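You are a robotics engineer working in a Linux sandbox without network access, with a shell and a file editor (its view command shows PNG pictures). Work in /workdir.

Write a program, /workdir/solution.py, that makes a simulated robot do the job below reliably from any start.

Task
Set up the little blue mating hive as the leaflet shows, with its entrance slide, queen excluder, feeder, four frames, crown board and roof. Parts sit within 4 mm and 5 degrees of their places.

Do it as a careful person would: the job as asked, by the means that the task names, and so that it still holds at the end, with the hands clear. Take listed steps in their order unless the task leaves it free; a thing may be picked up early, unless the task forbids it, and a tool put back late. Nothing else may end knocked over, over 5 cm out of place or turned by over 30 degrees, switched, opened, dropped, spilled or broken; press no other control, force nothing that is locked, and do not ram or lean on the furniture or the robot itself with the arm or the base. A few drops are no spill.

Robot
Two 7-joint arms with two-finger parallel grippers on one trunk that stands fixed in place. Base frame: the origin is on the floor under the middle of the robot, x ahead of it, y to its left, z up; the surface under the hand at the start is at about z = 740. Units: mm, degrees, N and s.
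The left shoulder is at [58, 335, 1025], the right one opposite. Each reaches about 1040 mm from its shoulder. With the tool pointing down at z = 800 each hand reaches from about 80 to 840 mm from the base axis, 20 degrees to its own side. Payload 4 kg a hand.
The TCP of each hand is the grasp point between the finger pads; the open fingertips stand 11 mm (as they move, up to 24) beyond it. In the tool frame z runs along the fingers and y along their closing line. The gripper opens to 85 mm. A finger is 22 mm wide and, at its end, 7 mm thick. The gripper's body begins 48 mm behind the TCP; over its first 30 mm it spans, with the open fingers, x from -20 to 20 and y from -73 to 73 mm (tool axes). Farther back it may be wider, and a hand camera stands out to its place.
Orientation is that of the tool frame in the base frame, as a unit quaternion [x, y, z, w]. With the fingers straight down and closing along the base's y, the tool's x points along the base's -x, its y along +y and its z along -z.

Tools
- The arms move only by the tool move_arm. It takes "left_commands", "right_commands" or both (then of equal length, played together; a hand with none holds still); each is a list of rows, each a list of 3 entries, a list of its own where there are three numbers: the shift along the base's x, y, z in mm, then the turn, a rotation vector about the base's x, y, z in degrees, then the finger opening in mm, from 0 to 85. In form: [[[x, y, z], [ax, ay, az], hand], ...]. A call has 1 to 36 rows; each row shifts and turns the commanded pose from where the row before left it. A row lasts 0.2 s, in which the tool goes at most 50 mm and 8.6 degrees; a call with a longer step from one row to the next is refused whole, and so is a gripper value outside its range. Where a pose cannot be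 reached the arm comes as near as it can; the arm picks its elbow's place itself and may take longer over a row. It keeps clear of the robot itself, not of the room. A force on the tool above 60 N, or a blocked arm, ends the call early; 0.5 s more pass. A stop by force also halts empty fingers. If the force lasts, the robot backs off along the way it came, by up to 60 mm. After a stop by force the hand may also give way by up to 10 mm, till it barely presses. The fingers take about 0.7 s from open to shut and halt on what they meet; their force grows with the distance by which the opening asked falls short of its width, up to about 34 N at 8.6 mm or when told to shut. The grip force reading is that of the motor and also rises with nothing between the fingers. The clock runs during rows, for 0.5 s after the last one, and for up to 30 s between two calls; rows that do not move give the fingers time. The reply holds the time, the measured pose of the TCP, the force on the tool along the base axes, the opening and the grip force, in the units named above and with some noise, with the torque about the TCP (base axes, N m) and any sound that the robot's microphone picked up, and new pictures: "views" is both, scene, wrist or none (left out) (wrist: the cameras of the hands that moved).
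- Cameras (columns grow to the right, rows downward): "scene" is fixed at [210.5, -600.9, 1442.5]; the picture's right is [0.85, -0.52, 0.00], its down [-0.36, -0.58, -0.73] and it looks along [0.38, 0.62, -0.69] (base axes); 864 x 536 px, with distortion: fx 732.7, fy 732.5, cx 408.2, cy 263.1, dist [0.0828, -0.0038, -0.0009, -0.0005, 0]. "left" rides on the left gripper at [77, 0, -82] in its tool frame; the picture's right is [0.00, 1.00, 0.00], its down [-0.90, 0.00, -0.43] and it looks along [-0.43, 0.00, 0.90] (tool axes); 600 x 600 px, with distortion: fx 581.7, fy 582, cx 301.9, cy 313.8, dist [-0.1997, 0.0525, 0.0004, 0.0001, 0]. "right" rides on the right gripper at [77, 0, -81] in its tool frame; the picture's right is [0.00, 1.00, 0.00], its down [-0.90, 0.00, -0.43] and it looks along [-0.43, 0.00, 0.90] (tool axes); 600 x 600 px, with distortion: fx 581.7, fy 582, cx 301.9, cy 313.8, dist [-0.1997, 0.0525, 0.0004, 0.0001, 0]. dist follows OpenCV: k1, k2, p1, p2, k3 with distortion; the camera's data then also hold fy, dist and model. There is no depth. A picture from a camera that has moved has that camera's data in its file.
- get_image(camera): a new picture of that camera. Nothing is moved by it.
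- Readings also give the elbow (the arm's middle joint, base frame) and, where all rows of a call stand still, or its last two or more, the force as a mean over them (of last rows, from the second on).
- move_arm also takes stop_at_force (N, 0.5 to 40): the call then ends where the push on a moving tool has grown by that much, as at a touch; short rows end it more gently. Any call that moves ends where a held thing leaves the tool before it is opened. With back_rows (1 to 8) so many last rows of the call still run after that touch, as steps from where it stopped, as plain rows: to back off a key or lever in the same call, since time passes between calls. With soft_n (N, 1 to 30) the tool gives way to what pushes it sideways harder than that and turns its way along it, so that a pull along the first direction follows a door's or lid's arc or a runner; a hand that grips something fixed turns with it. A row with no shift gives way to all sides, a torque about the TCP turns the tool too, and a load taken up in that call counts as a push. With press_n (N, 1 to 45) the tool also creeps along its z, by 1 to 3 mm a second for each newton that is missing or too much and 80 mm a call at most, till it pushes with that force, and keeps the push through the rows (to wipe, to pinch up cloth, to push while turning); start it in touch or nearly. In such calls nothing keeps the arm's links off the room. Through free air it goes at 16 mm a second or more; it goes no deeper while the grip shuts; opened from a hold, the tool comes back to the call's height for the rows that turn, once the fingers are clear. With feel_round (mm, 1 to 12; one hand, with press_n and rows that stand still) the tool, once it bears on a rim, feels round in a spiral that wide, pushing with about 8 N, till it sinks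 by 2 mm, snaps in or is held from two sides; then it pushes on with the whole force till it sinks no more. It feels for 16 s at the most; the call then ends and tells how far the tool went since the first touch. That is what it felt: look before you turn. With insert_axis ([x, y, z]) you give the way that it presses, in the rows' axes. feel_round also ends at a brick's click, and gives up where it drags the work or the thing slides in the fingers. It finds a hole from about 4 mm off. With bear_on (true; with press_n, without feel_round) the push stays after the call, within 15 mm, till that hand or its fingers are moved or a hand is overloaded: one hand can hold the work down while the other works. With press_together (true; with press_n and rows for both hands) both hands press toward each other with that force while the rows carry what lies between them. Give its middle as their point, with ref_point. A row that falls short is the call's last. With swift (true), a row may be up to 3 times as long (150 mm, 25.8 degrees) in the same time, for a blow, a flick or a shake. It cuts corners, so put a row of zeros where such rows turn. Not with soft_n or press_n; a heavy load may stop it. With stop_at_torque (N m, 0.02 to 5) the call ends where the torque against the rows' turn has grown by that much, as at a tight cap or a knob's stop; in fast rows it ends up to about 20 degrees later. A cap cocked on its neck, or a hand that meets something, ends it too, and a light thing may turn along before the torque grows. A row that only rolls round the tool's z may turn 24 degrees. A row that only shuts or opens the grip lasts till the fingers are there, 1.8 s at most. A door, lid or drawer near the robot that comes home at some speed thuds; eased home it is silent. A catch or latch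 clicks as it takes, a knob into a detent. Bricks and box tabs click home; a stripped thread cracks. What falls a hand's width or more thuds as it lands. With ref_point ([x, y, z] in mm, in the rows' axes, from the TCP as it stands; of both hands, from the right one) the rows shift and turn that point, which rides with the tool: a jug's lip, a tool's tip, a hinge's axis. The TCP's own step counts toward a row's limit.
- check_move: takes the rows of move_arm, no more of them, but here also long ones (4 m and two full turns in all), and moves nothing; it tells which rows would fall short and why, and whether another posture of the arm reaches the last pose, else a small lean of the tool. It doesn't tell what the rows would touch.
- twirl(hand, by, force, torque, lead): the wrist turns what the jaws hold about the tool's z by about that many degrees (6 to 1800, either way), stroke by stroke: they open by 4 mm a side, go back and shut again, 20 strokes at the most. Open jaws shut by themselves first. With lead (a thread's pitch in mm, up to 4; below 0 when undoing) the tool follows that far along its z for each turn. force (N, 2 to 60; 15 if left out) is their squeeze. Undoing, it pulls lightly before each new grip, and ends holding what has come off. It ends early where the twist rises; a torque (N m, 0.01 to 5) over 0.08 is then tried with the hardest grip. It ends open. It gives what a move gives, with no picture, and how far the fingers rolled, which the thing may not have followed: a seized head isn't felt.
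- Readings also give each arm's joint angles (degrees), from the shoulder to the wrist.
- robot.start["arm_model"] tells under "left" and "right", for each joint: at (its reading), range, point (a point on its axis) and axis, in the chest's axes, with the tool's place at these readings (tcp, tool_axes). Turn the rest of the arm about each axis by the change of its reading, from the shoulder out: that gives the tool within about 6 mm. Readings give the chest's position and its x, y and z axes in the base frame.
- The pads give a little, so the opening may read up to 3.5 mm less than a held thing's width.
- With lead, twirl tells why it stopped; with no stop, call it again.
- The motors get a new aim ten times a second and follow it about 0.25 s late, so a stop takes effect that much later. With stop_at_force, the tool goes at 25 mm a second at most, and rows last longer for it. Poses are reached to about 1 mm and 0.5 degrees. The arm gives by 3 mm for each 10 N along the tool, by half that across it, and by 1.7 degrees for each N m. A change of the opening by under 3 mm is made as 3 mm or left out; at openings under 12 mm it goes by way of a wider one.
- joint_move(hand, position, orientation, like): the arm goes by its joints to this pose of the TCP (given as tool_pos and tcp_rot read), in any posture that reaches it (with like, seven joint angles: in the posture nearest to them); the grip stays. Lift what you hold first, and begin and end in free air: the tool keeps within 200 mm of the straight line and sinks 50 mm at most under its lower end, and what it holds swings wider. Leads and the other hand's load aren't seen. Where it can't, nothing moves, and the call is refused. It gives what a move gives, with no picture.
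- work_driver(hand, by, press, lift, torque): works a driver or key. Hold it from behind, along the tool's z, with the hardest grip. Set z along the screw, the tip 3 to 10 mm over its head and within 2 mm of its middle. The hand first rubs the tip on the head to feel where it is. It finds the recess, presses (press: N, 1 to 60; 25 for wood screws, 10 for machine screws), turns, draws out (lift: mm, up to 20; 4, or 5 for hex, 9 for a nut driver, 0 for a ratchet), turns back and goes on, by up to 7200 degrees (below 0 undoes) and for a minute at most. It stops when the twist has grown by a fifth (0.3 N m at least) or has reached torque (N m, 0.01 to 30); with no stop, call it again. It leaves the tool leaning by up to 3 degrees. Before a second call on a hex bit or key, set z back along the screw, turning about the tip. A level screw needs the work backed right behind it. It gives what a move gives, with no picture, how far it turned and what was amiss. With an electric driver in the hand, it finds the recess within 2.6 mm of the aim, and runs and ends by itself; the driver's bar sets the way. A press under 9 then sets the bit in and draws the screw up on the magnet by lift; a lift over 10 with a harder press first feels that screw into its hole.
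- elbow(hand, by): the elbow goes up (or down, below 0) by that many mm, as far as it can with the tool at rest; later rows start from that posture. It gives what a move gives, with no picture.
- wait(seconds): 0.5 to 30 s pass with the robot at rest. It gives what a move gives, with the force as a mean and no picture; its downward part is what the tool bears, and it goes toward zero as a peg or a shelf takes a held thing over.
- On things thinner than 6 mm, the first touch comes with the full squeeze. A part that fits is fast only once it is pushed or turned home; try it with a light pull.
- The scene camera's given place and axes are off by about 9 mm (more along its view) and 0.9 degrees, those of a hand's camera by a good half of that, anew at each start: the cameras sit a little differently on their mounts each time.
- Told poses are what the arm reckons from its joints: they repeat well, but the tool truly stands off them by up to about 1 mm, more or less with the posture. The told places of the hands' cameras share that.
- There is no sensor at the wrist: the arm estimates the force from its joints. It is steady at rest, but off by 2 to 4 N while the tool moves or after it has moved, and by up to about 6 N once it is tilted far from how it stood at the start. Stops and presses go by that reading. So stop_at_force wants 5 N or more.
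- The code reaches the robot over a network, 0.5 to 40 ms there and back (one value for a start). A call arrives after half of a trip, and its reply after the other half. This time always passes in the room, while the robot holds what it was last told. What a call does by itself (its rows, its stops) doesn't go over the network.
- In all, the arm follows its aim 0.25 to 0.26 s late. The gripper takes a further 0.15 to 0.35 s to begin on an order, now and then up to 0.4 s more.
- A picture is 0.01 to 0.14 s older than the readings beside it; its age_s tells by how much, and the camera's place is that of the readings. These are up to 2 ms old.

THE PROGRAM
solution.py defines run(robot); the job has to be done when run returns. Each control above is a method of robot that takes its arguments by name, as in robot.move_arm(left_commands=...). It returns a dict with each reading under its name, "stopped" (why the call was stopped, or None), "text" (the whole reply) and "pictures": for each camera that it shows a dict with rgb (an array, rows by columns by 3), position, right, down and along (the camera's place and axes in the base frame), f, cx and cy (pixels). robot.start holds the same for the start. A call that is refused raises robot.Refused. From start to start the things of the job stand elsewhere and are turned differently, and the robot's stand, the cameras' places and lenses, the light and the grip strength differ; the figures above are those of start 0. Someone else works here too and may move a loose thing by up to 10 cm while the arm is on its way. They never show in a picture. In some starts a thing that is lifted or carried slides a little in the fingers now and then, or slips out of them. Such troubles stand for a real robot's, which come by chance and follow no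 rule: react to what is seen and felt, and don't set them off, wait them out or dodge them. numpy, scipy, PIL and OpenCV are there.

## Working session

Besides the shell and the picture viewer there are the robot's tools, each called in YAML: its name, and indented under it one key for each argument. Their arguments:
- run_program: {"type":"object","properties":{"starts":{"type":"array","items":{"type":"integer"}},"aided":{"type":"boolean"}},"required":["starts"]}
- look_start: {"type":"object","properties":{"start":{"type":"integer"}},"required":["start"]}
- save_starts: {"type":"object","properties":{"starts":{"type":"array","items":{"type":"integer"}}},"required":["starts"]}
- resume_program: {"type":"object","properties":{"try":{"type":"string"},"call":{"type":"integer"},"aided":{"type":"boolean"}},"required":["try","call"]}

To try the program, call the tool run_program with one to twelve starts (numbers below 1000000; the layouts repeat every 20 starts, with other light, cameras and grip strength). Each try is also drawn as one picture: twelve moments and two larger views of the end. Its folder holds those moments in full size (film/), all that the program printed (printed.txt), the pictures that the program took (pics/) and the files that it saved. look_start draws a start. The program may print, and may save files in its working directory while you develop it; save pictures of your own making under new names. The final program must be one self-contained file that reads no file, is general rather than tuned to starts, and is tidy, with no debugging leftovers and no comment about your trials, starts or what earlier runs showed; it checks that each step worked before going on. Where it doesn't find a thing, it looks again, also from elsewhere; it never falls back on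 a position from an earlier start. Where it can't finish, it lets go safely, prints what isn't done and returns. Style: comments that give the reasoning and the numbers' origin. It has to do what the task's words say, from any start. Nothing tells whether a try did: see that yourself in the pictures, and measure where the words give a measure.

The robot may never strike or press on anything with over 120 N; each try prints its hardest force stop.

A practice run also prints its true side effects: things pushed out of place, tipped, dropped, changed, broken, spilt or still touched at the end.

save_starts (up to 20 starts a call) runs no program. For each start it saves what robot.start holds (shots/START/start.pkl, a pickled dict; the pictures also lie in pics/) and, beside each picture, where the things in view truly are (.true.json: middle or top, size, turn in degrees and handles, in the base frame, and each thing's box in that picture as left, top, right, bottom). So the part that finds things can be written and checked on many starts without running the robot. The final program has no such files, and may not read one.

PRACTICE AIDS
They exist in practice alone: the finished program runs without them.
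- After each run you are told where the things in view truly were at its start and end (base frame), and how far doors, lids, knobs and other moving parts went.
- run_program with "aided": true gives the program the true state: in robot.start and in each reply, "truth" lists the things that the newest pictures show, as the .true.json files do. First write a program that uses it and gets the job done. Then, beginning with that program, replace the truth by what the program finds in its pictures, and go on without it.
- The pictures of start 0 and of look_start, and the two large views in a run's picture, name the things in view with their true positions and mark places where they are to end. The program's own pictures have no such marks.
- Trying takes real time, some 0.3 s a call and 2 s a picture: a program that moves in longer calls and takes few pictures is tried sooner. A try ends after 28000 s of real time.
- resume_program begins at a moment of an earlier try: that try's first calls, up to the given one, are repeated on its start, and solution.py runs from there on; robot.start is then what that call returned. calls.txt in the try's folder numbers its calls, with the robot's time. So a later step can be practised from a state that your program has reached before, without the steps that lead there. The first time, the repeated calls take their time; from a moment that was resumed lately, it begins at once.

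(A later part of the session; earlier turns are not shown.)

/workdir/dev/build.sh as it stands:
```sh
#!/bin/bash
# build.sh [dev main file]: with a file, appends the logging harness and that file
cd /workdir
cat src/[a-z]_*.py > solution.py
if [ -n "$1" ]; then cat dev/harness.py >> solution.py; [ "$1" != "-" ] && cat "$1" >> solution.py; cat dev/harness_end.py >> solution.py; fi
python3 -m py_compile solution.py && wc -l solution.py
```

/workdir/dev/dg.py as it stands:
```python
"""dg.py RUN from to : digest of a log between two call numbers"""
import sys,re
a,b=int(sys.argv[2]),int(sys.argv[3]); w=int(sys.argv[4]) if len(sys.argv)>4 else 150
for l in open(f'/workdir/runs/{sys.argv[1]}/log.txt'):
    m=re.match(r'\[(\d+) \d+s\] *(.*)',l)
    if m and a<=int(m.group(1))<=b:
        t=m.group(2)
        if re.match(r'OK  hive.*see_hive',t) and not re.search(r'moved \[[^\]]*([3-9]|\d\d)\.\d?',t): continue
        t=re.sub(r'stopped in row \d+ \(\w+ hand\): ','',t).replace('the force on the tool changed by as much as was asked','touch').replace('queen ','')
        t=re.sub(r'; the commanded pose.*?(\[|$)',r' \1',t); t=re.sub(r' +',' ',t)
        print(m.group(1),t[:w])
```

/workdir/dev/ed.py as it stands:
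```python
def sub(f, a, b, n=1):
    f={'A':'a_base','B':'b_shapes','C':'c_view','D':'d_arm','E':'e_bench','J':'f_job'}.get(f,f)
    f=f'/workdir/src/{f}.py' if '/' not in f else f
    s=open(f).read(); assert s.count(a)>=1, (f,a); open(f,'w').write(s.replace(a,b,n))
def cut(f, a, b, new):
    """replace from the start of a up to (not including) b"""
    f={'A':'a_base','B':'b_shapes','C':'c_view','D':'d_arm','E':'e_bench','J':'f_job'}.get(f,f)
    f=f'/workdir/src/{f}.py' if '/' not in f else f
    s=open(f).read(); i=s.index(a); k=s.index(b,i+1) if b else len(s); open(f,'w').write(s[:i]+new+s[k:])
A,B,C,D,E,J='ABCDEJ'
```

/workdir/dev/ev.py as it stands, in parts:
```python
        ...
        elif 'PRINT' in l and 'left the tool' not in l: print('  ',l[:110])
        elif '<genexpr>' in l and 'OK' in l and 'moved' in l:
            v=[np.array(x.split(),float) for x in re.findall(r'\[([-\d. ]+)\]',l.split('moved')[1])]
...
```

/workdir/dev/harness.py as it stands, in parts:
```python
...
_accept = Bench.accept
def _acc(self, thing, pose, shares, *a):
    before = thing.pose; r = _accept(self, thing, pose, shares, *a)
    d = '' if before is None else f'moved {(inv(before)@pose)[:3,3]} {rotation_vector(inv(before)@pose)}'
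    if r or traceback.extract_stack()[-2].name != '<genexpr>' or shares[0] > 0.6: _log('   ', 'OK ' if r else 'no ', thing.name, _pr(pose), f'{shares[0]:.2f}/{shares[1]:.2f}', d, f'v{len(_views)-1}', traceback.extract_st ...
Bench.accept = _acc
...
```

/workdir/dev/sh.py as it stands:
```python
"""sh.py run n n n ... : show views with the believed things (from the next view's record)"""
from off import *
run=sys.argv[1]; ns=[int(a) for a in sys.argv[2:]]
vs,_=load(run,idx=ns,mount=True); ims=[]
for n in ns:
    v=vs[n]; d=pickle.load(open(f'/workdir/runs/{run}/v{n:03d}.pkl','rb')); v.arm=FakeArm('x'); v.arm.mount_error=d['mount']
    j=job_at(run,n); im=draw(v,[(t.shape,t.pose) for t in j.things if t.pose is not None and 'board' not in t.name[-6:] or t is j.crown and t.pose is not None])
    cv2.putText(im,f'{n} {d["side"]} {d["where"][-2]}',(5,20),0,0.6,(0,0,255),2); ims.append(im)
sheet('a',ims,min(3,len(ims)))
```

```bash
cd /workdir && sed -n 1,330p src/f_job.py
```

```text
# ---------------------------------------------------------------- the job

STAND_OFF = 50.0    # from this far back along its fingers a hand has its last look at a thing


def wedges(grip):
    """An excluder that lies flat can only be taken by its edges, 1 mm wider than the open fingers."""
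    return grip.width > grip.opening


@functools.lru_cache(maxsize=None)
def fits(shape, number):
    """Whether the open hand can reach this grip on the bare thing."""
    grip = GRIPS[shape][number]
    return wedges(grip) or all(
        clearance(hand_shape(grip.opening), backed(grip.tool, back), [(shape, np.eye(4))]) > 1.5
        for back in (-0.5, 15, 30))


def lies_flat(part):
    return part.shape in (EXCLUDER, FRAME) and abs(part.pose[2, 0]) > 0.95


def tool_lean(tool):
    return 180 - lean_of(tool)


class Job(Bench):
    """Picks the parts up, passes them to the other hand where needed, and sets them in."""

    # ------------------------------------------------------------ choosing grips

    def grips_on(self, thing, pose, arms):
        """(arm, grip) for a thing at a pose, the best first: upright and well within reach."""
        ranked = []
        for arm, (number, grip) in itertools.product(arms, enumerate(GRIPS[thing.shape])):
            tool = pose @ grip.tool
            if tool_lean(tool) < 66:
                spare = arm.spare(tool, backed(tool, STAND_OFF), lifted(tool, 40))
                if spare > 3:
                    cost = (grip.cost + tool_lean(tool) / 2 + max(0, 25 - spare)
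                            + norm(tool[:2, 3] - arm.shoulder[:2]) / 25
                            + sum(25 for bad in thing.failed if np.less(gap(tool, bad), (12, 25)).all()))
                    ranked.append((cost, number, arm))
        for _, number, arm in sorted(ranked, key=lambda r: r[0]):
            if fits(thing.shape, number):
                yield arm, GRIPS[thing.shape][number]

    def can_pick(self, arm, thing, grip, margin):
        tool = thing.pose @ grip.tool
        low = apply(thing.pose, thing.shape.corners)[:, 2].min()
        return (arm.spare(lifted(tool, max(0, self.top() - low) * (thing is not self.hive))) > 2
                and self.room(tool, round(grip.width), thing) > min(margin, 1.2)
                and self.room(tool, grip.opening, thing) > min(margin, 2)
                and all(self.room(backed(tool, back), grip.opening, thing) > margin
                        for back in (6, 20, STAND_OFF)))

    def release_height(self, part, tool, width):
        """How far over its seat a part is let go by a tool that would end at this pose, or None.

        A finger would wedge between a frame and its neighbour or the end wall. So a frame is let
        go once its lugs are in their notches, 11 mm deep, and then pressed home from above.
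        """
        if part.shape is FRAME:
            return next((up for up in range(12) if self.room(lifted(tool, up), round(width) + 5, part) > 0.3), None)
        return 0 if min(self.room(lifted(tool, up), round(width), part) for up in (0, 20)) > -1 else None

    def seat_for(self, arm, part, tool, width):
        """The seat to which an arm can bring a part that it holds with this tool pose, or None."""
        best, most = None, 2
        for seat in part.seats(self.hive.pose):
            spare = arm.spare(*[pose @ tool for pose in (seat, *part.lining_up(self.hive.pose, seat))])
            distance, angle = gap(seat, part.pose)
            if arm.load is part and angle < 90 and spare > (4 if distance < 130 else 10):
                spare += 100    # no need to turn it round, least of all once it is lined up
            if spare > most and tool_lean(seat @ tool) < 66 and self.release_height(part, seat @ tool, width) is not None:
                best, most = seat, spare
        return best

    def seating_grips(self, arm, part):
        """The grips with which an arm can set a part in, the best first."""
        choices = joined(self.grips_on(part, seat, [arm]) for seat in part.seats(self.hive.pose))
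        return [grip for _, grip in choices if self.seat_for(arm, part, grip.tool, grip.width) is not None]

    def meeting(self, giver, part, held, grips):
        """Where the other hand can take a held part over, and with which of the grips; or None."""
        taker, tool = giver.other, held.tool
        holding = [(hand_shape(round(held.width)), tool), (hand_shape(held.opening), tool)]
        # Not over the open hive, out of which a dropped part is hard to get.
        spots = self.open_spots()
        spots = spots[(np.abs(spots[:, 1] - self.hive.pose[1, 3] + 120) < 220)
                      & (box_distance(apply(inv(self.hive.pose), np.c_[spots, np.full(len(spots), BOARD + 50)]),
                                      HIVE.boxes + (-25, 25)) > 25)
                      & (spots[:, 0] < self.hive.pose[0, 3] + 20)]
        costs = self.crowding(part, spots) / 4 + np.maximum(self.table_edge() + 190 - spots[:, 0], 0) / 4
        for grip in grips:
            # The two wrists need at least 55 degrees between them.
            if tool[:3, 2] @ grip.tool[:3, 2] > 0.57 or any(
                    clearance(hand_shape(grip.opening), backed(grip.tool, back), holding) < 5
                    for back in (0, 20, STAND_OFF)):
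                continue
            # The hands meet like a V, each from its own side.
            down, across = tool[:3, 2] + grip.tool[:3, 2], tool[:3, 2] - grip.tool[:3, 2]
            vee = tool_pose((0, 0, 0), -Z, -giver.sign * Y) @ inv(
                tool_pose(grip.tool[:3, 3], down + 1e-3 * X, across))
            ranked, random = [], np.random.default_rng(0)
            for spot in random.integers(len(spots), size=600):
                place = np.r_[spots[spot], TABLE + random.uniform(130, 290)]
                pose = nudge(np.r_[place, random.uniform(-1, 1, 3) * (25, 40, 60)]) @ vee
                spare = min(giver.spare(pose @ tool, backed(pose @ tool, STAND_OFF)),
                            taker.spare(pose @ grip.tool, backed(pose @ grip.tool, STAND_OFF)))
                if spare > 8:
                    ranked.append((costs[spot] + place[2] / 8 - min(spare, 25), pose))
            for _, pose in sorted(ranked, key=lambda r: r[0]):
                if (self.room(pose @ tool, 52, part) > 25 and self.room(pose @ grip.tool, 52, part) > 25
                        and clearance(part.shape, pose, self.scene(part)) > 25):
                    return pose, grip
        return None

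    def choose_grip(self, part, *margins):
        """The best (arm, grip) for a part, or None; one with no change of hands comes first."""
        choices = list(self.grips_on(part, part.pose, self.arms))
        seating_grips = functools.lru_cache()(self.seating_grips)
        for margin in margins:
            for arm, grip in choices:
                if (self.seat_for(arm, part, grip.tool, grip.width) is not None
                        and self.can_pick(arm, part, grip, margin)):
                    return arm, grip
            for arm, grip in choices:
                if (self.can_pick(arm, part, grip, margin)
                        and self.meeting(arm, part, grip, seating_grips(arm.other, part))):
                    return arm, grip
        return None

    def choose_frame(self, part):
        """The frames are alike: for a seat take one that is in it or in the way, else any free one."""
        def rank(frame):
            aside = np.abs(apply(inv(self.hive.pose) @ frame.pose, FRAME.middle)[:2]) > (115, 62)
            free = any(self.can_pick(arm, frame, grip, 1.5)
                       for arm, grip in self.grips_on(frame, frame.pose, self.arms))
            return not part.is_home(self.hive.pose, frame.pose), aside.any(), not free, lean_of(frame.pose) < 10

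        best = min((frame for frame in self.frames if not frame.seated), key=rank)
        part.pose, best.pose = best.pose, part.pose
        part.seated = part.is_home(self.hive.pose, part.pose)

    def strokes(self, part, way, length):
        """Poses from and to which shut fingers can shift a part, were nothing else in the way.

        They push at its side or, if it lies flat, drag it from above.
        """
        hand, itself = hand_shape(0), [(part.shape, part.pose)]
        centre = apply(part.pose, part.shape.skin.mean(0))
        low = apply(part.pose, part.shape.corners)[:, 2].min()

        def clear_of_it(tool, away):
            return next(d for d in range(0, 200, 2) if clearance(hand, shift(d * away) @ tool, itself) > 1)

        for lean, roll in itertools.product((0, 20, -20), (90, -90, 0, 180)):
            tool = turn(np.cross(way, Z), lean) @ tool_pose((0, 0, 0), -Z, way) @ turn(Z, roll)
            tips = apply(tool, hand.corners)[:, 2].min()
            tool[:3, 3] = (*(centre - fingertip(0) * tool[:3, 2])[:2], low + 3 - tips)
            if lies_flat(part):
                for under in (tool, shift(28 * way) @ tool):
                    start = lifted(under, clear_of_it(under, Z))
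                    yield start, shift(length * way) @ start
            else:
                for inside in (tool, lifted(tool, 8)):
                    back = clear_of_it(inside, -way)
                    # The fingers must meet a side of the part, not ride up a flat slope.
                    if back and back - clear_of_it(lifted(inside, 4), -way) <= 4:
                        yield shift(-(back + 4) * way) @ inside, shift((length - back) * way) @ inside

    def pusher(self, part, way, length):
        """An arm and a stroke of its fingers that shifts a part so far, or None."""
        for start, end in self.strokes(part, way, length):
            poses = [backed(start, STAND_OFF), backed(start, 20), backed(end, 20),
                     *(between(start, end, t) for t in np.linspace(0, 1, 5))]
            if all(self.room(pose, 0, part) > 2 for pose in poses):
                for arm in self.arms[::1 if start[1, 3] > 0 else -1]:
                    if arm.spare(*poses, arm.over(start, self.top())) > 5:
                        return arm, start, end
        return None

    def choose_push(self, part, anyhow):
        """The push that brings a part most into the open, or None. If anyhow, it need not gain."""
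        centre, others = apply(part.pose, part.shape.middle), self.scene(part)
        # Raised by 4 mm, the part is clear of what it lies on, but not of a board's edge.
        free = lifted(part.pose, 4)
        least = min(clearance(part.shape, free, others), 2) - 1.5
        spots = self.open_spots()
        low, high = np.minimum(spots.min(0) - (25, 0), centre[:2]), np.maximum(spots.max(0) + (25, 0), centre[:2])
        ranked = []
        for heading in range(0, 360, 15):
            way = turn(Z, heading)[:3, 0]
            for length in range(10, 130, 10):
                end = (centre + length * way)[:2]
                if ((end < low) | (end > high)).any() or clearance(
                        part.shape, shift(length * way) @ free, others) < least:
                    break
                ranked.append((self.crowding(part, [end])[0] + abs(length - 60 * anyhow) / 12, way, length))
        now = self.crowding(part, [centre])[0]
        pushes = (self.pusher(part, way, length)
                  for cost, way, length in sorted(ranked, key=lambda r: r[0]) if cost < now or anyhow)
        return next(filter(None, pushes), None)

    # ------------------------------------------------------------ gripping and letting go

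    def wedge_on(self, arm, tool):
        """One finger goes down beside the excluder and nudges it; the other is then pressed down
        over its far edge, and the pads give. The arm yields 3 mm for each 10 N."""
        tip = shift(0, 42.5, fingertip(85))
        steps = [tool @ shift(0, aside, down) @ tip @ turn(X, roll) @ inv(tip) for aside, down, roll in (
            (3, -10, 4), (3, 2.2, 4), (-3, 2.2, 4), (-3, 2.2, 0), (-3, 9, 0), (-3, 2.7, 0))]
        stopped = arm.feel_to(steps[0])
        if not stopped:
            arm.feel_to(steps[1], step=2)
            arm.move(*steps[1:], step=1.5, swing=1)
        return stopped

    def shut_on(self, arm, thing, grip):
        """From the stand-off: go in, shut the fingers and check the width that they hold."""
        tool = thing.pose @ grip.tool
        arm.settle(backed(tool, STAND_OFF))
        arm.move(backed(tool, 32), step=10)
        stopped = self.wedge_on(arm, tool) if wedges(grip) else arm.feel_to(tool, step=5)
        if not stopped or gap(arm.pose, tool)[0] < 3:
            arm.grip(0)
            if arm.holds(grip.width) and arm.opening < grip.width + 3.5:
                # The fingers have pushed the thing to the middle between them.
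                thing.in_hand = inv(grip.tool)
                thing.grip, arm.load = grip, thing
                return
            stopped = f'the fingers hold {arm.opening} mm'
            arm.grip(grip.opening)
        thing.failed.append(tool)
        arm.move(backed(arm.pose, STAND_OFF), step=15)
        raise Trouble(f'the grip on the {thing.name} failed: {stopped}')

    def pick(self, arm, thing, grip):
        arm.jaw = grip.opening if arm.pose[2, 3] > self.top() + 25 else arm.jaw
        self.go(arm, backed(thing.pose @ grip.tool, STAND_OFF))
        if abs(arm.opening - grip.opening) > 3:
            arm.grip(grip.opening)
        self.last_look(arm, thing)
        self.shut_on(arm, thing, grip)

    def take(self, arm, part, grip):
        self.pick(arm, part, grip)
        # Straight up out of a rack, which is 20 mm deep.
        stopped = arm.move(lifted(arm.pose, 30), step=8)
        if stopped:
            raise Trouble(f'lifting the {part.name} failed: {stopped}')
        self.check_hold(arm)

    def last_look(self, arm, thing):
        """Someone may have moved the thing while the hand was on its way."""
        # One picture tells little about height and lean, so these stay nearly as they were.
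        spread = (4, 4, 0.3, 0.1, 0.1, 3) if lean_of(thing.pose) < 5 else (1.5, 1.5, 1.5, 1, 1, 1)
        # If it was missed before and then found in the same place, it just shows badly from here.
        doubted = thing.missed_at is not None and gap(thing.missed_at, thing.pose)[0] < 12
        if not self.follow(thing, [arm.view()], spread) and not doubted:
            thing.missed_at = thing.pose
            raise Trouble(f'the {thing.name} is not where it was')

    def push(self, part, arm, start, end):
        arm.grip(0)
        self.go(arm, backed(start, STAND_OFF))
        self.last_look(arm, part)
        if lies_flat(part):
            arm.feel_to(lifted(start, -5), step=5)
            arm.move(end @ inv(start) @ arm.pose, step=5, press_n=6)
        elif not arm.feel_to(start, step=5):
            arm.feel_to(end, step=5)
        arm.move(lifted(between(arm.pose, start, 0.03), 6), backed(arm.pose, STAND_OFF), step=12)
        part.pose = shift(*(end - start)[:2, 3], 0) @ part.pose

    def let_go(self, arm, opening):
        """Open the fingers and draw them back from the thing."""
        arm.load = None
        if opening != arm.jaw:
            arm.grip(min(85, opening))
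        arm.move(backed(arm.pose, 25), step=8)
        arm.move(backed(arm.pose, 35), step=18)

    def check_hold(self, arm):
        if not arm.holds(arm.load.grip.width):
            raise Trouble(f'the {arm.load.name} has slipped out')

    def see_in_hand(self, arm, part, views):
        """Find how a held part sits in the fingers."""
        # Between flat pads it can slide along them and turn about their closing line, no more.
        closing = np.abs(part.in_hand[1, :3])
        found = []
        for size in (2, 10, 18, 30):
            spread = np.r_[2 + size * (1 - closing), 2 + 1.5 * size * closing]
            found.append(track(part.shape, views, part.pose, spread, self.scene(part)))
            if found[-1][1][0] > 0.85:
                break
        # A wider search has to do clearly better, as it has more ways to agree by chance.
        best = np.argmax([merit(fit) - 0.02 * i for i, fit in enumerate(found)])
        if not self.accept(part, *found[best], expected=True):
            raise Trouble(f'the {part.name} was not seen in the hand')
        part.in_hand = inv(arm.pose) @ part.pose

    def hand_over(self, giver, part):
        taker, held = giver.other, part.grip._replace(tool=inv(part.in_hand))
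        plan = self.meeting(giver, part, held, self.seating_grips(taker, part))
        if not plan:
            raise Trouble(f'the {part.name} cannot be passed to the other hand')
        pose, grip = plan
        self.go(giver, pose @ inv(part.in_hand))
        taker.jaw = grip.opening
        self.go(taker, backed(part.pose @ grip.tool, STAND_OFF))
        self.see_in_hand(giver, part, [taker.view(), giver.view()])
        self.shut_on(taker, part, grip)
        self.let_go(giver, held.opening)
        giver.move(backed(giver.pose, 60))
        self.rest(giver)
        self.check_hold(taker)
        return taker

    # ------------------------------------------------------------ setting a part in

    def watch(self, arm, part, seat):
        """Let the other hand look along the hive at the place where this one works."""
        hive, other = self.hive.pose, arm.other
        poses = [seat, *part.lining_up(hive, seat)]
```

```bash
cd /workdir && sed -n 331,640p src/f_job.py; cat dev/harness_end.py dev/m_drop.py
```

```text
        avoid = [(hand_shape(50), pose @ inv(part.in_hand)) for pose in poses]
        avoid += [(part.shape, pose) for pose in poses]
        point = apply(hive, (part.seat[0, 3] / 2, part.seat[1, 3], RIM + 20))
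        self.take_viewpoint(other, point, 320, other.sign * 110, 50, avoid)

    def measure(self, arm, part):
        """See how a held part stands to the hive. False if the hive was found elsewhere."""
        self.check_hold(arm)
        views = [arm.view(), arm.other.view()]
        if not self.see_hive(views):
            return False
        self.see_in_hand(arm, part, views)
        return True

    def line_up(self, arm, part, stage):
        """Bring a held part to one of its leads by sight, and return its seat."""
        for _ in range(5):
            still_there = self.measure(arm, part)
            seat = self.seat_for(arm, part, inv(part.in_hand), part.grip.width)
            if not still_there or seat is None:
                return None
            goal = part.lining_up(self.hive.pose, seat)[stage]
            distance, angle = gap(part.pose, goal)
            if distance > 15 or angle > 10:
                self.go(arm, goal @ inv(part.in_hand))
                self.watch(arm, part, seat)
            arm.settle(goal @ inv(part.in_hand))
            if distance < 4 and angle < 2.5:
                return seat
        raise Trouble(f'the {part.name} could not be lined up')

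    def press_frame(self, arm, seat):
        """Let a frame go into its notches, and level it there with the shut fingers."""
        frame, arm.load = arm.load, None
        top = apply(seat, (0, 0, 89))
        tool = tool_pose(top + fingertip(0) * Z, -Z, np.cross(arm.pose[:3, 1], -Z))
        arm.grip(frame.grip.width + 5)
        arm.move(backed(arm.pose, 15), lifted(tool, 15), step=8)
        arm.grip(0)
        arm.feel_to(lifted(tool, -3))
        frame.pose = seat

    def set_in(self, arm, part):
        """Line a held part up, lower it until it bears on its seat, and let go."""
        for _ in range(4):
            seat = self.seat_for(arm, part, inv(part.in_hand), part.grip.width)
            if seat is None:
                raise Trouble(f'the {arm.side} arm cannot reach the seat of the {part.name}')
            for stage in range(len(part.lead)):
                tool = part.lining_up(self.hive.pose, seat)[stage] @ inv(part.in_hand)
                if stage == 0:
                    self.go(arm, tool)
                    self.watch(arm, part, seat)
                else:
                    arm.feel_to(tool, step=5)
                seat = self.line_up(arm, part, stage)
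                if seat is None:
                    break
            else:
                height, hand = part.lead[-1][2], inv(part.in_hand)
                arm.settle(lifted(seat, height) @ hand)
                above = self.release_height(part, seat @ hand, part.grip.width)
                stopped = arm.feel_to(lifted(seat, above or -2) @ hand)
                self.check_hold(arm)
                if part.pose[2, 3] - seat[2, 3] < above + 2.5:
                    if part.shape is FRAME:
                        self.press_frame(arm, seat)
                    self.let_go(arm, arm.jaw if part.shape is FRAME else part.grip.width + 16)
                    return
                print(f'The {part.name} did not go home: {stopped}')
                arm.move(lifted(seat, height) @ hand, step=8)
        raise Trouble(f'the {part.name} would not go in')

    def check_seat(self, part, views=()):
        """Note whether a part is in its seat; if the views leave a doubt, look more closely."""
        if not (views and self.see_hive(views) and self.follow(part, views, (3, 3, 5, 3, 3, 3))
                and part.is_home(self.hive.pose, part.pose)):
            self.take_stock(part)
        part.seated = part.is_home(self.hive.pose, part.pose)
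        if part is self.crown:
            self.hive.shape = COVERED_HIVE if part.seated else HIVE

    def review(self):
        """Make sure that the topmost parts in the hive are still in their seats."""
        point = self.hive.pose[:3, 3] + RIM * Z
        views = self.look(self.nearer_arm(point), point, 300, *STEEP_VIEWS)
        for part in [self.crown] if self.crown.seated else self.frames:
            if part.seated:
                self.hive.shape = HIVE
                self.check_seat(part, views)

    def loosen(self, part, anyhow=False):
        """Bring a part into the open, by any grip or else by a push. False if neither is possible."""
        for arm, grip in self.grips_on(part, part.pose, self.arms):
            if not wedges(grip) and self.can_pick(arm, part, grip, 1.5):
                self.take(arm, part, grip)
                self.set_aside(arm)
                break
        else:
            push = self.choose_push(part, anyhow) if lean_of(part.pose) > 20 else None
            if not push:
                return False
            self.push(part, *push)
        self.find(part)
        return True

    def fetch(self, part):
        """Pick a part up and return the arm; None if something had to be moved first."""
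        choice = self.choose_grip(part, 4, 1.5)
        if not choice and self.loosen(part):
            return None
        # As a last resort the fingers may graze something: they give, and a touch stops them.
        choice = choice or self.choose_grip(part, -2)
        if choice:
            self.take(choice[0], part, choice[1])
            return choice[0]
        near = [other for other in self.parts if other is not part and not other.seated
                and clearance(other.shape, other.pose, [(part.shape, part.pose)]) < 40]
        if any(self.loosen(other) for other in near) or self.loosen(part, anyhow=True):
            return None
        raise Trouble(f'no grip was found for the {part.name}')

    def fit(self, part):
        """One go at setting a part in, from the table or from the hand that still holds it."""
        arm = self.holder(part)
        if not arm and part in self.frames:
            self.choose_frame(part)
        if not arm and not part.seated:
            arm = self.fetch(part)
        if arm:
            if self.seat_for(arm, part, inv(part.in_hand), part.grip.width) is None:
                arm = self.hand_over(arm, part)
            self.set_in(arm, part)
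            self.check_seat(part, [arm.view(), arm.other.view()])

    # ------------------------------------------------------------ turning the hive

    def work_place(self):
        """Between the boards, with the entrance toward the robot.

        It stands well back from the table's edge, so that a dropped slide stays on the table, but
        both its ends are within 720 mm of a shoulder, where a nearly upright hand still reaches.
        """
        right, left = self.fittings_board.pose, self.parts_board.pose
        y = (right[1, 3] + left[1, 3]) / 2
        across = max(y + 76 - self.right.shoulder[1], self.left.shoulder[1] - y)
        x = max(470, min(right[0, 3] + 40, self.right.shoulder[0] + np.sqrt(720 ** 2 - across ** 2)))
        others = self.scene(self.hive)
        places = [flat(x + back, y + aside, TABLE, -90)
                  for back in (-90, -60, -30, 0, 30) for aside in range(-40, 41, 10)]
        return max(places, key=lambda place: min(clearance(HIVE, place, others[:2]), 12) * 3
                   + min(clearance(ROOF, lifted(place, 60), others[2:]), 30)
                   - abs(place[0, 3] - x) / 8 - abs(place[1, 3] - y / 2) / 20)

    def carrying(self, goal):
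        """An arm, a grip and the hive's poses on a way to the goal, as low as the things allow."""
        start, others = self.hive.pose, self.scene(self.hive)
        angle = wrap(yaw_of(goal) - yaw_of(start))
        middle = (self.fittings_board.pose[:3, 3] + self.parts_board.pose[:3, 3]) / 2
        pivots = [goal[:2, 3], start[:2, 3], middle[:2], middle[:2] - (60, 0)]
        choices = [choice for choice in self.grips_on(self.hive, start, self.arms)
                   if self.can_pick(choice[0], self.hive, choice[1], 4)]
        for height, pivot, swing in itertools.product(
                (20, 50, 118), pivots, (angle, angle - 360 * np.sign(angle))):
            corners = [(*start[:2, 3], 0), (*pivot, 0), (*pivot, swing), (*goal[:2, 3], swing)]
            way = [flat(x, y, TABLE + height, yaw_of(start) + turned)
                   for a, b in zip(corners, corners[1:]) if a != b for x, y, turned in
                   np.linspace(a, b, 2 + int(max(norm(np.subtract(a, b)[:2]) / 20, abs(a[2] - b[2]) / 6)))]
            # It may start close to something, but must not come closer than that.
            least = min(8, clearance(HIVE, way[0], others) - 1)
            if all(clearance(HIVE, pose, others) > least for pose in way):
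                for arm, grip in choices:
                    joints, spare = zip(*[arm.posture(pose @ grip.tool) for pose in way])
                    if min(spare) > 3 and np.abs(np.diff(joints, axis=0)).max() < 30:
                        return arm, grip, way
        raise Trouble('no way was found to turn the hive round')

    def turn_hive(self):
        """Stand the hive where both hands reach it well, with its entrance in view."""
        goal = self.work_place()
        distance, angle = gap(self.hive.pose, goal)
        self.hive.seated = distance < 30 and angle < 15 and lean_of(self.hive.pose) < 1
        if self.hive.seated:
            return
        arm, grip, way = self.carrying(goal)
        self.pick(arm, self.hive, grip)
        stopped = arm.move(*[pose @ grip.tool for pose in way], step=12, swing=6)
        self.check_hold(arm)
        if stopped:
            raise Trouble(f'carrying the hive failed: {stopped}')
        self.put_down(arm)
        self.hive.pose = flat(*self.hive.pose[:2, 3], TABLE, yaw_of(self.hive.pose))
        if not self.confirm(self.hive):
            self.find(self.hive)

    # ------------------------------------------------------------ the whole job

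    def put_down(self, arm):
        """Lower a load until it bears on something, and let go."""
        thing = arm.load
        low = apply(thing.pose, thing.shape.corners)[:, 2].min()
        arm.feel_to(lifted(arm.pose, TABLE - 1 - low))
        self.let_go(arm, thing.grip.opening)

    def set_aside(self, arm):
        """Put a part down on a free spot near by. Chance has a say, so that two goes differ."""
        part, spots = arm.load, self.open_spots()
        centre = apply(part.pose, part.shape.middle)
        height = BOARD + 10 + centre[2] - apply(part.pose, part.shape.corners)[:, 2].min()
        costs = self.crowding(part, spots) + norm(spots - centre[:2], axis=1) / 25
        ranked = [(cost + abs(yaw) / 30 + self.random.uniform(0, 4), (*spot, height, yaw))
                  for cost, spot in zip(costs, spots) for yaw in range(-150, 181, 30)]
        others = self.scene(part, self.fittings_board, self.parts_board)
        for margin, (_, place) in itertools.product((45, 9), sorted(ranked)):
            pose = flat(*place) @ shift(-centre) @ part.pose
            tool = pose @ inv(part.in_hand)
            if (arm.spare(tool, arm.over(tool, self.top())) > 10 and clearance(part.shape, pose, others) > margin
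                    and self.room(tool, part.grip.opening, part) > 6
                    and clearance(part.shape, pose, self.scene(part)) > 9):
                self.go(arm, tool)
                break
        self.put_down(arm)

    def holder(self, thing):
        """The arm that still holds a thing, or None."""
        return next((arm for arm in self.arms if arm.load is thing and arm.holds(thing.grip.width)), None)

    def recover(self, thing, afresh):
        """After trouble: keep the part in the hand unless starting afresh, else see where it lies."""
        missing = [thing]
        for arm in self.arms:
            if not arm.load:
                continue
            missing.append(arm.load)
            if not arm.holds(arm.load.grip.width):
                arm.grip(arm.load.grip.width)
                arm.load = None
            elif arm.load is self.hive:
                self.put_down(arm)
            elif arm.load is not thing or (afresh and not wedges(thing.grip)):
                self.set_aside(arm)
            else:
                arm.move(arm.over(arm.pose, self.top()), step=8, stop_at_force=2 * TOUCH)
        for other in self.things:
            if (other.lost or other in missing) and not self.holder(other):
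                self.check_seat(other) if other in self.parts else self.find(other)
        if afresh and thing.seat is not None and thing.seat[2, 3] > 12:
            self.review()

    def set_up(self):
        """Work on the first step that is not done. Every third trouble starts that step afresh."""
        goes, troubles, troubled = collections.Counter(), collections.Counter(), False
        while thing := next((t for t in [self.hive, *self.parts] if not t.seated), None):
            goes[thing] += 1
            if goes[thing] > 24:
                raise GiveUp(f'the {thing.name} could not be put in its place')
            try:
                if troubled:
                    self.recover(thing, afresh=troubles[thing] % 3 == 0)
                elif thing is self.hive:
                    self.turn_hive()
                else:
                    self.fit(thing)
                troubled = False
            except Trouble as trouble:
                print(f'Trying again: {trouble}')
                troubles[thing], troubled = troubles[thing] + 1, True

    def withdraw(self):
        """Put down what is still held, and take both hands out of the way."""
        for arm in self.arms:
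            try:
                if arm.load and self.holder(arm.load):
                    self.put_down(arm) if arm.load is self.hive else self.set_aside(arm)
                self.rest(arm)
            except Trouble as trouble:
                print(f'While withdrawing: {trouble}')
                if arm.load:
                    self.put_down(arm)


def run(robot):
    job = Job(robot)
    try:
        job.survey()
        job.set_up()
        print('The hive is set up.')
    except (Trouble, GiveUp) as trouble:
        print(f'Stopped: {trouble}. Not in place:', ', '.join(p.name for p in job.parts if not p.seated))
    job.withdraw()

DROPS = {'all': 3, 'queen excluder': (0.5, 1, 100, 520), 'feeder': (0.4, 1, 100, 330), 'frame': (0.3, 2, 110, 430), 'crown board': (0.4, 1, 60, 400), 'roof': (0.4, 1, 60, 450)}
```

```bash
cd /workdir/dev && python3 - <<'E'
from ed import *
H='/workdir/dev/harness.py'
sub(H,"def _acc(self, thing, pose, shares, *a):\n    before = thing.pose; r = _accept(self, thing, pose, shares, *a)","def _acc(self, thing, pose, shares, *a, **k):\n    before = thing.pose; r = _accept(self, thing, pose, shares, *a, **k)")
sub(H,"traceback.extract_stack()[-3].name); return r","'inhand' if traceback.extract_stack()[-2].name == 'see_in_hand' else traceback.extract_stack()[-3].name)\n    return r")
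sub('/workdir/dev/ev.py',"elif '<genexpr>' in l and","elif 'inhand' in l and")
E
cd .. && grep -n "_acc" -A4 dev/harness.py | head -20; dev/build.sh -
```

```text
46:_accept = Bench.accept
47:def _acc(self, thing, pose, shares, *a, **k):
48:    before = thing.pose; r = _accept(self, thing, pose, shares, *a, **k)
49-    d = '' if before is None else f'moved {(inv(before)@pose)[:3,3]} {rotation_vector(inv(before)@pose)}'
50-    if r or traceback.extract_stack()[-2].name != '<genexpr>' or shares[0] > 0.6: _log('   ', 'OK ' if r else 'no ', thing.name, _pr(pose), f'{shares[0]:.2f}/{shares[1]:.2f}', d, f'v{len(_views)-1}', 'inhand' if traceback.extract_stack()[-2].name == 'see_in_hand' else traceback.extract_stack()[-3].name)
51-    return r
52:Bench.accept = _acc
53-def _g(thing, grip): return f'grip{[i for i,g in enumerate(GRIPS[thing.shape]) if g is grip]} w{grip.width} at {grip.tool[:3,3]} z{grip.tool[:3,2].round(2).tolist()}'
54-_wrap(Job, 'choose_grip', lambda s, r, p, *m: r and f'{p.name} {r[0].side} {_g(p, r[1])} lean {tool_lean(p.pose@r[1].tool):.0f}')
55-_wrap(Job, 'choose_push', lambda s, r, p, a: r and f'{r[0].side} {r[1][:3,3]} -> {r[2][:3,3]}')
56-_wrap(Job, 'carrying', lambda s, r, g: f'{r[0].side} {_g(s.hive, r[1])} to {_pr(g)} at {r[2][0][2,3]} n{len(r[2])}')
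2080 solution.py
```

run_program:
  starts: [52,53]

```text
start 52: the program ran to its end; ended at 615 s after 267 calls; force stops 0; side effects: none; picture: runs/024_start52/film.png
truly, at the start (base frame, mm): mating hive middle [654.0, 94.0, 801.0], turned 74.0 degrees; entrance slide middle [430.0, -302.0, 752.0], turned 47.0 degrees; queen excluder middle [595.0, -310.0, 796.0], turned -94.0 degrees; fondant feeder middle [484.0, -73.0, 796.0], turned 122.0 degrees; foundation frame middle [609.0, -99.0, 792.0], turned -94.0 degrees; foundation frame middle [605.0, -149.0, 792.0], turned -94.0 degrees; foundation frame middle [602.0, -199.0, 792.0], turned -94.0 degrees; foundation frame middle [599.0, -249.0, 792.0], turned -94.0 degrees; crown board middle [455.0, 380.0, 759.0], turned -91.0 degrees; hive roof middle [612.0, 376.0, 781.0], turned -91.0 degrees; mating hive fittings board middle [537.0, -200.0, 758.0], turned -94.0 degrees; mating hive parts board middle [540.0, 378.0, 744.0], turned -91.0 degrees
truly, at the end (base frame, mm): mating hive middle [594.0, 97.0, 801.0], turned -89.0 degrees; entrance slide middle [536.0, 142.0, 787.0], turned -89.0 degrees; queen excluder middle [604.0, 57.0, 800.0], turned -89.0 degrees; fondant feeder middle [605.0, 26.0, 800.0], turned 90.0 degrees; foundation frame middle [603.0, 172.0, 806.0], turned -90.0 degrees; foundation frame middle [602.0, 32.0, 860.0], turned 128.0 degrees; foundation frame middle [602.0, -199.0, 792.0], turned -94.0 degrees; foundation frame middle [599.0, -249.0, 792.0], turned -94.0 degrees; crown board middle [455.0, 380.0, 759.0], turned -91.0 degrees; hive roof middle [612.0, 376.0, 781.0], turned -91.0 degrees; mating hive fittings board middle [537.0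, -200.0, 758.0], turned -94.0 degrees; mating hive parts board middle [540.0, 378.0, 744.0], turned -91.0 degrees; mating hive leaflet middle [881.0, 81.0, 873.0], turned -93.0 degrees
Trying again: the right arm was stopped: stopped in row 17 (right hand): the held thing left the tool; the com
DEV dev stop in find

start 53: the program ran to its end; ended at 615 s after 371 calls; force stops 0; side effects: none; picture: runs/024_start53/film.png
truly, at the start (base frame, mm): mating hive middle [543.0, 48.0, 801.0], turned -171.0 degrees; entrance slide middle [496.0, -300.0, 752.0], turned -48.0 degrees; queen excluder middle [588.0, -329.0, 796.0], turned -94.0 degrees; fondant feeder middle [500.0, -126.0, 796.0], turned -165.0 degrees; foundation frame middle [603.0, -118.0, 792.0], turned -94.0 degrees; foundation frame middle [599.0, -168.0, 792.0], turned -94.0 degrees; foundation frame middle [596.0, -218.0, 792.0], turned -94.0 degrees; foundation frame middle [592.0, -268.0, 792.0], turned -94.0 degrees; crown board middle [463.0, 366.0, 759.0], turned -88.0 degrees; hive roof middle [682.0, 334.0, 779.0], turned -86.0 degrees; mating hive fittings board middle [530.0, -218.0, 758.0], turned -94.0 degrees; mating hive parts board middle [548.0, 370.0, 744.0], turned -88.0 degrees
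truly, at the end (base frame, mm): mating hive middle [557.0, 69.0, 801.0], turned -90.0 degrees; entrance slide middle [500.0, 114.0, 787.0], turned -90.0 degrees; hive roof middle [568.0, 67.0, 871.0], turned -89.0 degrees; mating hive parts board middle [548.0, 370.0, 744.0], turned -88.0 degrees; mating hive fittings board middle [530.0, -218.0, 758.0], turned -94.0 degrees
The hive is set up.
```

```bash
cd /workdir && python3 dev/ev.py 024; python3 dev/dg.py 024_start52 190 300 170 | grep -Ev '^[0-9]+ no .*spot$' | tail -70
```

```text
== 024_start52
  slid [133 303s]     queen excluder  [ 0.5 -0.8 -7.4] [-0.3  0.   0.1]
  SLIP [241 486s] S frame dt 12 moved [ -1. 199. 120.] 0 ['go', 'travel', '_move'] stopped in row 17 (ri
   [267 615s] PRINT DEV dev stop in find
== 024_start53
   [369 602s] PRINT The hive is set up.
190 let_go feeder over seat 0.8 F [ 0.3 -0.5 4. ]
195 OK feeder (605.5 25.3 752.4 y90.3 l0.1) 0.90/0.50 moved [-0.3 -0. -0.3] [-0. 0. -0.2] v46 check_seat
195 check_seat feeder SEATED=True [(array([ 0.1, -0.2, 0.4]), array([-0.1, 0. , -0.4]))] 2.3cpu
195 choose_grip frame left grip[18] w16 at [ 0. -2. 100.6] z[0.0, 0.17, -0.98] lean 10 0.1cpu
199 OK frame (609.3 -99.0 748.1 y-93.3 l0.1) 0.94/0.98 moved [-1. 0.8 -0.1] [ 0. -0. 0.5] v47 last_look
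207 shut_on frame opening 15.9 F[-0.4 -1.6 1.7] 0.0cpu
212 OK frame (605.0 172.1 864.1 y-89.1 l0.9) 0.97/1.00 moved [ 0. 1.3 -1.4] [0.4 0.5 0. ] v49 inhand
226 STOP left touch [-2.1 -0.3 2.6] ['press_frame', 'feel_to', '_move']
230 OK frame (603.3 173.0 761.8 y-89.7 l0.7) 0.96/0.99 moved [-1. -0.7 0.8] [ 0.1 0.7 -0.1] v51 check_seat
230 check_seat frame SEATED=True [(array([-0.5, -0.4, 0.8]), array([ 0.1, 0.7, -0.1]))] 0.2cpu
230 choose_grip frame right grip[19] w16 at [ 0. -2. 100.6] z[0.0, 0.17, -0.98] lean 10 0.1cpu
232 OK frame (604.3 -150.3 747.4 y-93.9 l0.0) 0.93/0.98 moved [ 0.7 -1. 0. ] [-0. -0. -0.1] v52 last_look
238 shut_on frame opening 15.9 F[-1.5 0.3 2.2] 0.0cpu
241 STOP right the held thing left the tool [-0.8 0.4 1.4] ['go', 'travel', '_move']
241 PRINT Trying again: the right arm was stopped: the held thing left the tool 
242 find frame
249 no frame (608.5 60.6 843.7 y-97.7 l12.7) 0.55/0.92 moved [-16.3 11.3 -23. ] [ 9. 13.4 -8.6] v55 find
249 OK frame (618.5 15.6 747.8 y81.0 l0.0) 0.73/0.92 moved [ 25.1 25.6 -120. ] [ 3.6 -3.9 170.5] v55 spot
255 OK frame (620.1 19.6 753.0 y81.9 l4.6) 0.73/0.95 moved [ 4.1 -1. 5.2] [-4.2 -2. 0.8] v58 confirm
261 OK frame (611.4 5.2 774.6 y83.2 l6.4) 0.71/0.98 moved [-14.7 5. 22.6] [3.9 8.2 1.7] v61 find
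261 OK frame (605.0 -191.0 754.6 y-86.5 l4.1) 0.82/1.00 moved [-192.2 -16.6 -41.6] [ 5.6 -5.2 -169.7] v61 spot
267 no frame (601.6 -196.5 748.8 y-93.4 l2.5) 0.86/0.96 moved [ 5. -4.1 -5.9] [-3. 5.1 -7.1] v64 confirm
267 PRINT DEV dev stop in find
```

View /workdir/runs/024_start52/film.png

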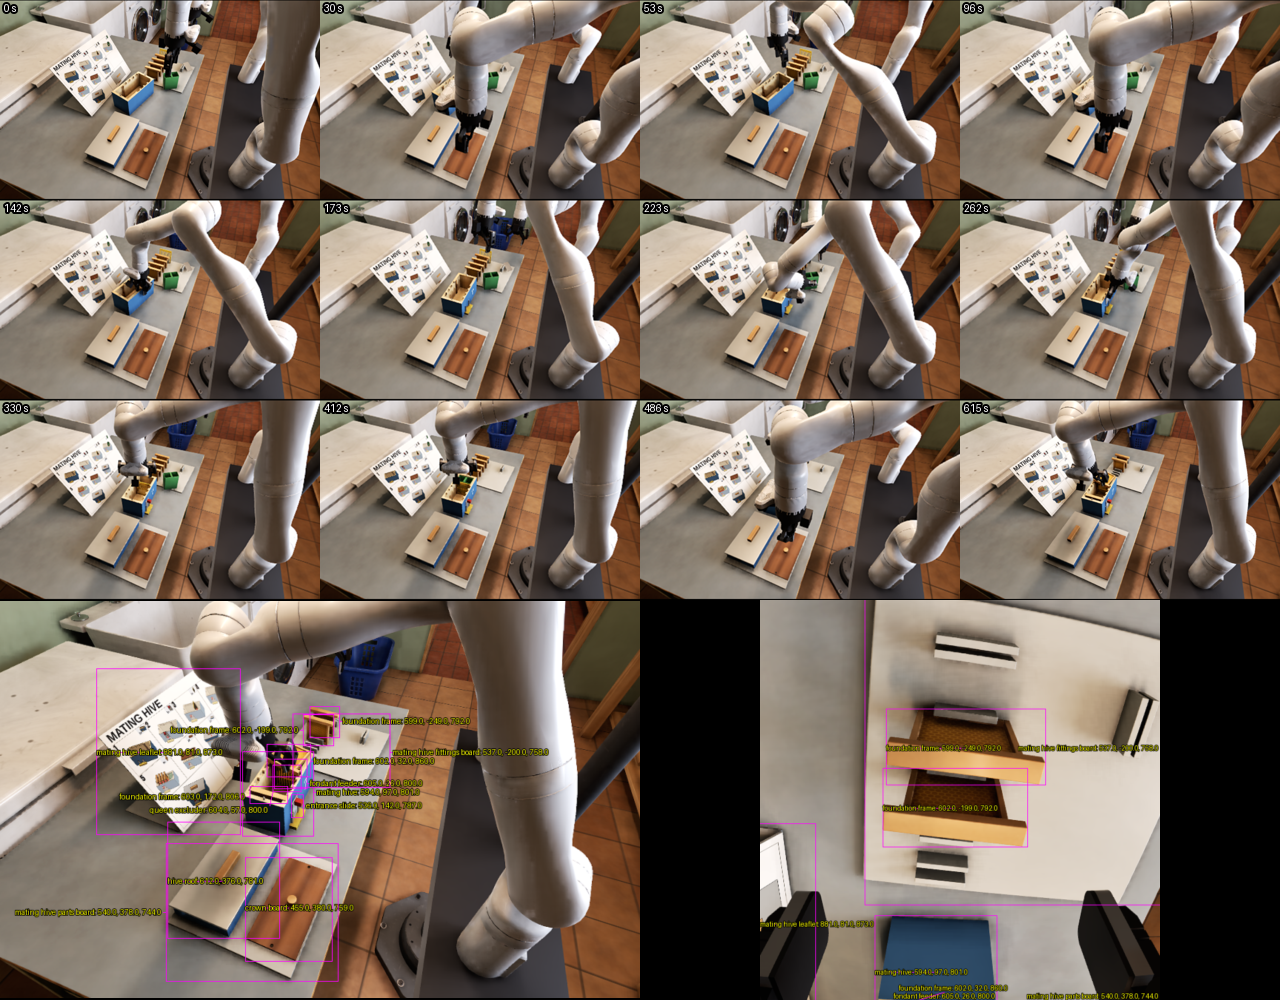

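```bash
cd /workdir/dev && python3 sh.py 024_start52 53 54 55 59 60 61; cat t42.py; cat t42x.py; cat off.py
```

```text
"""offline: spot on logged find-views"""
from off import *
import re
cases=[]
for run in sorted(glob.glob('/workdir/runs/021_*')):
    L=open(run+'/log.txt').read().split('\n'); pend=None
    for l in L:
        m=re.search(r'FORCED DROP (.*?) \(',l)
        if m: pend=m.group(1); state=0
        elif pend and l.endswith('find '+pend): state=1
        elif pend and state==1 and re.search(r' v\d+ ',l):
            cases.append((os.path.basename(run),pend,int(re.search(r' v(\d+) ',l).group(1)))); pend=None
k,K=int(sys.argv[1]),int(sys.argv[2])
for run,name,n in cases[k::K]:
    ns=[n-2,n-1,n]; vs,_=load(run,idx=ns,mount=True); views=[vs[i] for i in ns]
    j=job_at(run,n); th=[t for t in j.parts if t.lost and t.name==name][0]
    near=np.r_[apply(th.pose,th.shape.middle)[:2],BOARD+30]; t=time.time()
    ok=j.spot(th,views,near,200,True)
    T=pickle.load(open(f'/workdir/runs/{run}/v{n:03d}.pkl','rb'))['truth']; T=[x for c in (T.values() if isinstance(T,dict) else [T]) for x in (c['things'] if isinstance(c,dict) else c) if name.split()[-1] in x['name']]
    m=apply(th.pose,th.shape.middle)
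    print(run,name,n,ok,f'{th.edges:.2f}',m,'err',min([round(norm(m-x['centre']),1) for x in T],default=None),f'{time.time()-t:.0f}s',flush=True)
"""offline: spot on logged find-views (excluder only), with the ranked candidates"""
from off import *
import re
cases=[]
for run in sorted(glob.glob('/workdir/runs/021_*')):
    L=open(run+'/log.txt').read().split('\n'); pend=None
    for l in L:
        m=re.search(r'FORCED DROP (.*?) \(',l)
        if m: pend=m.group(1); state=0
        elif pend and l.endswith('find '+pend): state=1
        elif pend and state==1 and re.search(r' v\d+ ',l):
            cases.append((os.path.basename(run),pend,int(re.search(r' v(\d+) ',l).group(1)))); pend=None
cases=[c for c in cases if 'excl' in c[1]]
k,K=int(sys.argv[1]),int(sys.argv[2])
_s=search
for run,name,n in cases[k::K]:
    ns=[n-2,n-1,n]; vs,_=load(run,idx=ns,mount=True); views=[vs[i] for i in ns]
    j=job_at(run,n); th=[t for t in j.parts if t.lost and t.name==name][0]
    near=np.r_[apply(th.pose,th.shape.middle)[:2],BOARD+30]; t=time.time()
    T=pickle.load(open(f'/workdir/runs/{run}/v{n:03d}.pkl','rb'))['truth']; T=[x for c in (T.values() if isinstance(T,dict) else [T]) for x in (c['things'] if isinstance(c,dict) else c) if name.split()[-1] in x['name']]
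    out=[]
    def search(shape,views,trials,stray,bl,poss):
        r=_s(shape,views,trials,stray,bl,poss)
        for p,s in sorted(r,key=merit)[::-1][:4]:
            m=apply(p,shape.middle); lk=likeness(shape,views,p[None,:3,:3],p[None,None,:3,3],3,bl)[0,0]
            out.append(f"     {s[0]:.2f}/{s[1]:.2f} lk {lk:.2f} {m} z{p[:3,2].round(2).tolist()} err {min([round(norm(m-x['centre']),1) for x in T],default=None)}")
        out.append('     --'); return r
    import off; off.search=search
    ok=j.spot(th,views,near,200,True)
    m=apply(th.pose,th.shape.middle); out.append(f'   z {right_way_up(views,th.pose)[:3,2].round(2).tolist()} / {right_way_up(views,th.pose@shift(0,0,97)@turn(X,180))[:3,2].round(2).tolist()}')
    print(run,name,n,ok,f'{th.edges:.2f}',m,'err',min([round(norm(m-x['centre']),1) for x in T],default=None),[(x['centre'],x['yaw'],x['tilt']) for x in T[:1]],f'{time.time()-t:.0f}s\n'+'\n'.join(out),flush=True)
"""offline helpers: load logged views"""
import pickle, glob, json, time, sys, os
import numpy as np, cv2
_src=''.join(open(f).read() for f in sorted(glob.glob('/workdir/src/[a-z]_*.py')))
exec(compile(_src,'solution_src','exec'),globals())
np.set_printoptions(precision=1, suppress=True, linewidth=200)
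class FakeArm:
    def __init__(s,side): s.side=side; s.mount_error=np.eye(4); s.whites=[]; s.pose=np.eye(4); s.opening=85; s.other=s
    @property
    def shape(s): return hand_shape(round(s.opening))
class FakeRobot:
    def __init__(s,n=0): s.start=pickle.load(open(f'/workdir/shots/{n}/start.pkl','rb'))
def job_at(run,n):
    d=pickle.load(open(f'/workdir/runs/{run}/v{n:03d}.pkl','rb')); j=Job(FakeRobot())
    for t,p,s in zip(j.things,d['things'],d['seated']): t.pose=p; t.seated=s; t.lost=p is None
    for t,l in zip(j.things,d.get('lost',[])): t.lost=l
    a=j.left if d['side']=='left' else j.right
    a.pose=a.aim=d['pose']; a.opening=d['opening']; a.other.pose,a.other.opening=d['other']; a.other.aim=a.other.pose
    if j.crown.seated: j.hive.shape=COVERED_HIVE
    return j
def load(run,idx=None,arms=None,mount=False):
    arms=arms or {'left':FakeArm('left'),'right':FakeArm('right')}
    fs=sorted(glob.glob(f'/workdir/runs/{run}/v[0-9]*.pkl')); out=[]
    for i,f in enumerate(fs):
        if idx is not None and i not in idx: out.append(None); continue
        d=pickle.load(open(f,'rb')); a=arms[d['side']]; a.pose=d['pose']; a.opening=d['opening']
        a.other=FakeArm('x'); a.other.pose,a.other.opening=d.get('other',(np.eye(4),85))
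        if mount: a.mount_error=d['mount']; a.whites=list(d['whites'])[:-1]
        p=dict(d['pic']); p['rgb']=cv2.imdecode(p['rgb'],1)
        v=View(p,a); v.raw=p['rgb']; v.where=d['where']; v.things=d.get('things'); v.number=i; out.append(v)
    return out,arms
def truth(s):
    T={}
    for f in sorted(glob.glob(f'/workdir/shots/{s%20}/pics/*.true.json')):
        for t in json.load(open(f))['things']:
            T.setdefault(t['name'],[])
            if all(np.linalg.norm(np.subtract(t['centre'],o['centre']))>3 for o in T[t['name']]): T[t['name']].append(t)
    return T
def draw(v,things,k=1,col=(255,0,255)):
    im=cv2.resize(v.raw[...,::-1],None,fx=k,fy=k,interpolation=cv2.INTER_CUBIC).copy()
    for shape,pose in things:
        P=np.vstack([shape.edge_points+d*shape.edge_ways for d in (-1,0,1)])
        ok=~hidden(apply(inv(pose),v.camera[:3,3]),P,shape.boxes)
        for u in (v.project(apply(pose,P[ok]))+0.5)*k-0.5:
            if 0<=u[0]<im.shape[1]-1 and 0<=u[1]<im.shape[0]-1: im[int(u[1]+.5),int(u[0]+.5)]=col
    return im
def sheet(name,ims,cols,sc=1):
    ims=[cv2.resize(i,None,fx=sc,fy=sc,interpolation=cv2.INTER_AREA) if sc!=1 else i for i in ims]
    while len(ims)%cols: ims.append(ims[0]*0)
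    cv2.imwrite(f'/workdir/tmp/{name}.png',np.vstack([np.hstack(ims[i:i+cols]) for i in range(0,len(ims),cols)]))
def pr(p): return f'({p[0,3]:.1f} {p[1,3]:.1f} {p[2,3]:.1f} yaw {yaw_of(p):.1f} lean {lean_of(p):.1f})'
def paint_image(v):
    im=np.zeros(v.raw.shape,np.uint8)
    for n,c in dict(grey=(90,90,90),red=(0,0,255),wood=(40,110,190),yellow=(0,255,255),green=(0,200,0),blue=(255,80,0)).items(): im[v.paints[n]]=c
    return im
def job_truth(s):
    T=truth(s); j=Job(FakeRobot(s%20))
    def P(t,mid): return shift(t['centre'])@turn(Z,t['yaw'])@turn(X,t['tilt'])@shift(-np.array(mid))
    def F(t,z): return flat(*t['centre'][:2],z,t['yaw'])
    g=lambda n:T[n][0] if n in T else None
    j.hive.pose=F(g('mating hive'),740)@shift(0,11,0)
    j.fittings_board.pose=F(g('mating hive fittings board'),740)
    pb=g('mating hive parts board'); j.parts_board.pose=F(pb,740) if pb else j.fittings_board.pose@shift(-600,0,0)
    for t,r in zip([*j.frames,j.excluder],RACKS): t.pose=j.fittings_board.pose@r
    j.feeder.pose=F(g('fondant feeder'),748)
    if g('crown board'): j.crown.pose=F(g('crown board'),748)
    if g('hive roof'): j.roof.pose=F(g('hive roof'),748)
    j.slide.pose=P(g('entrance slide'),(0,-9.75,35))
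    for t in j.things: t.lost=False
    if s in (2,7,17):
        fs=sorted(glob.glob(f'/workdir/runs/009_start{s}/v[0-9]*.pkl'))
        j.slide.pose=pickle.load(open('/workdir/tmp/slides.pkl','rb'))[s]
    return j
```

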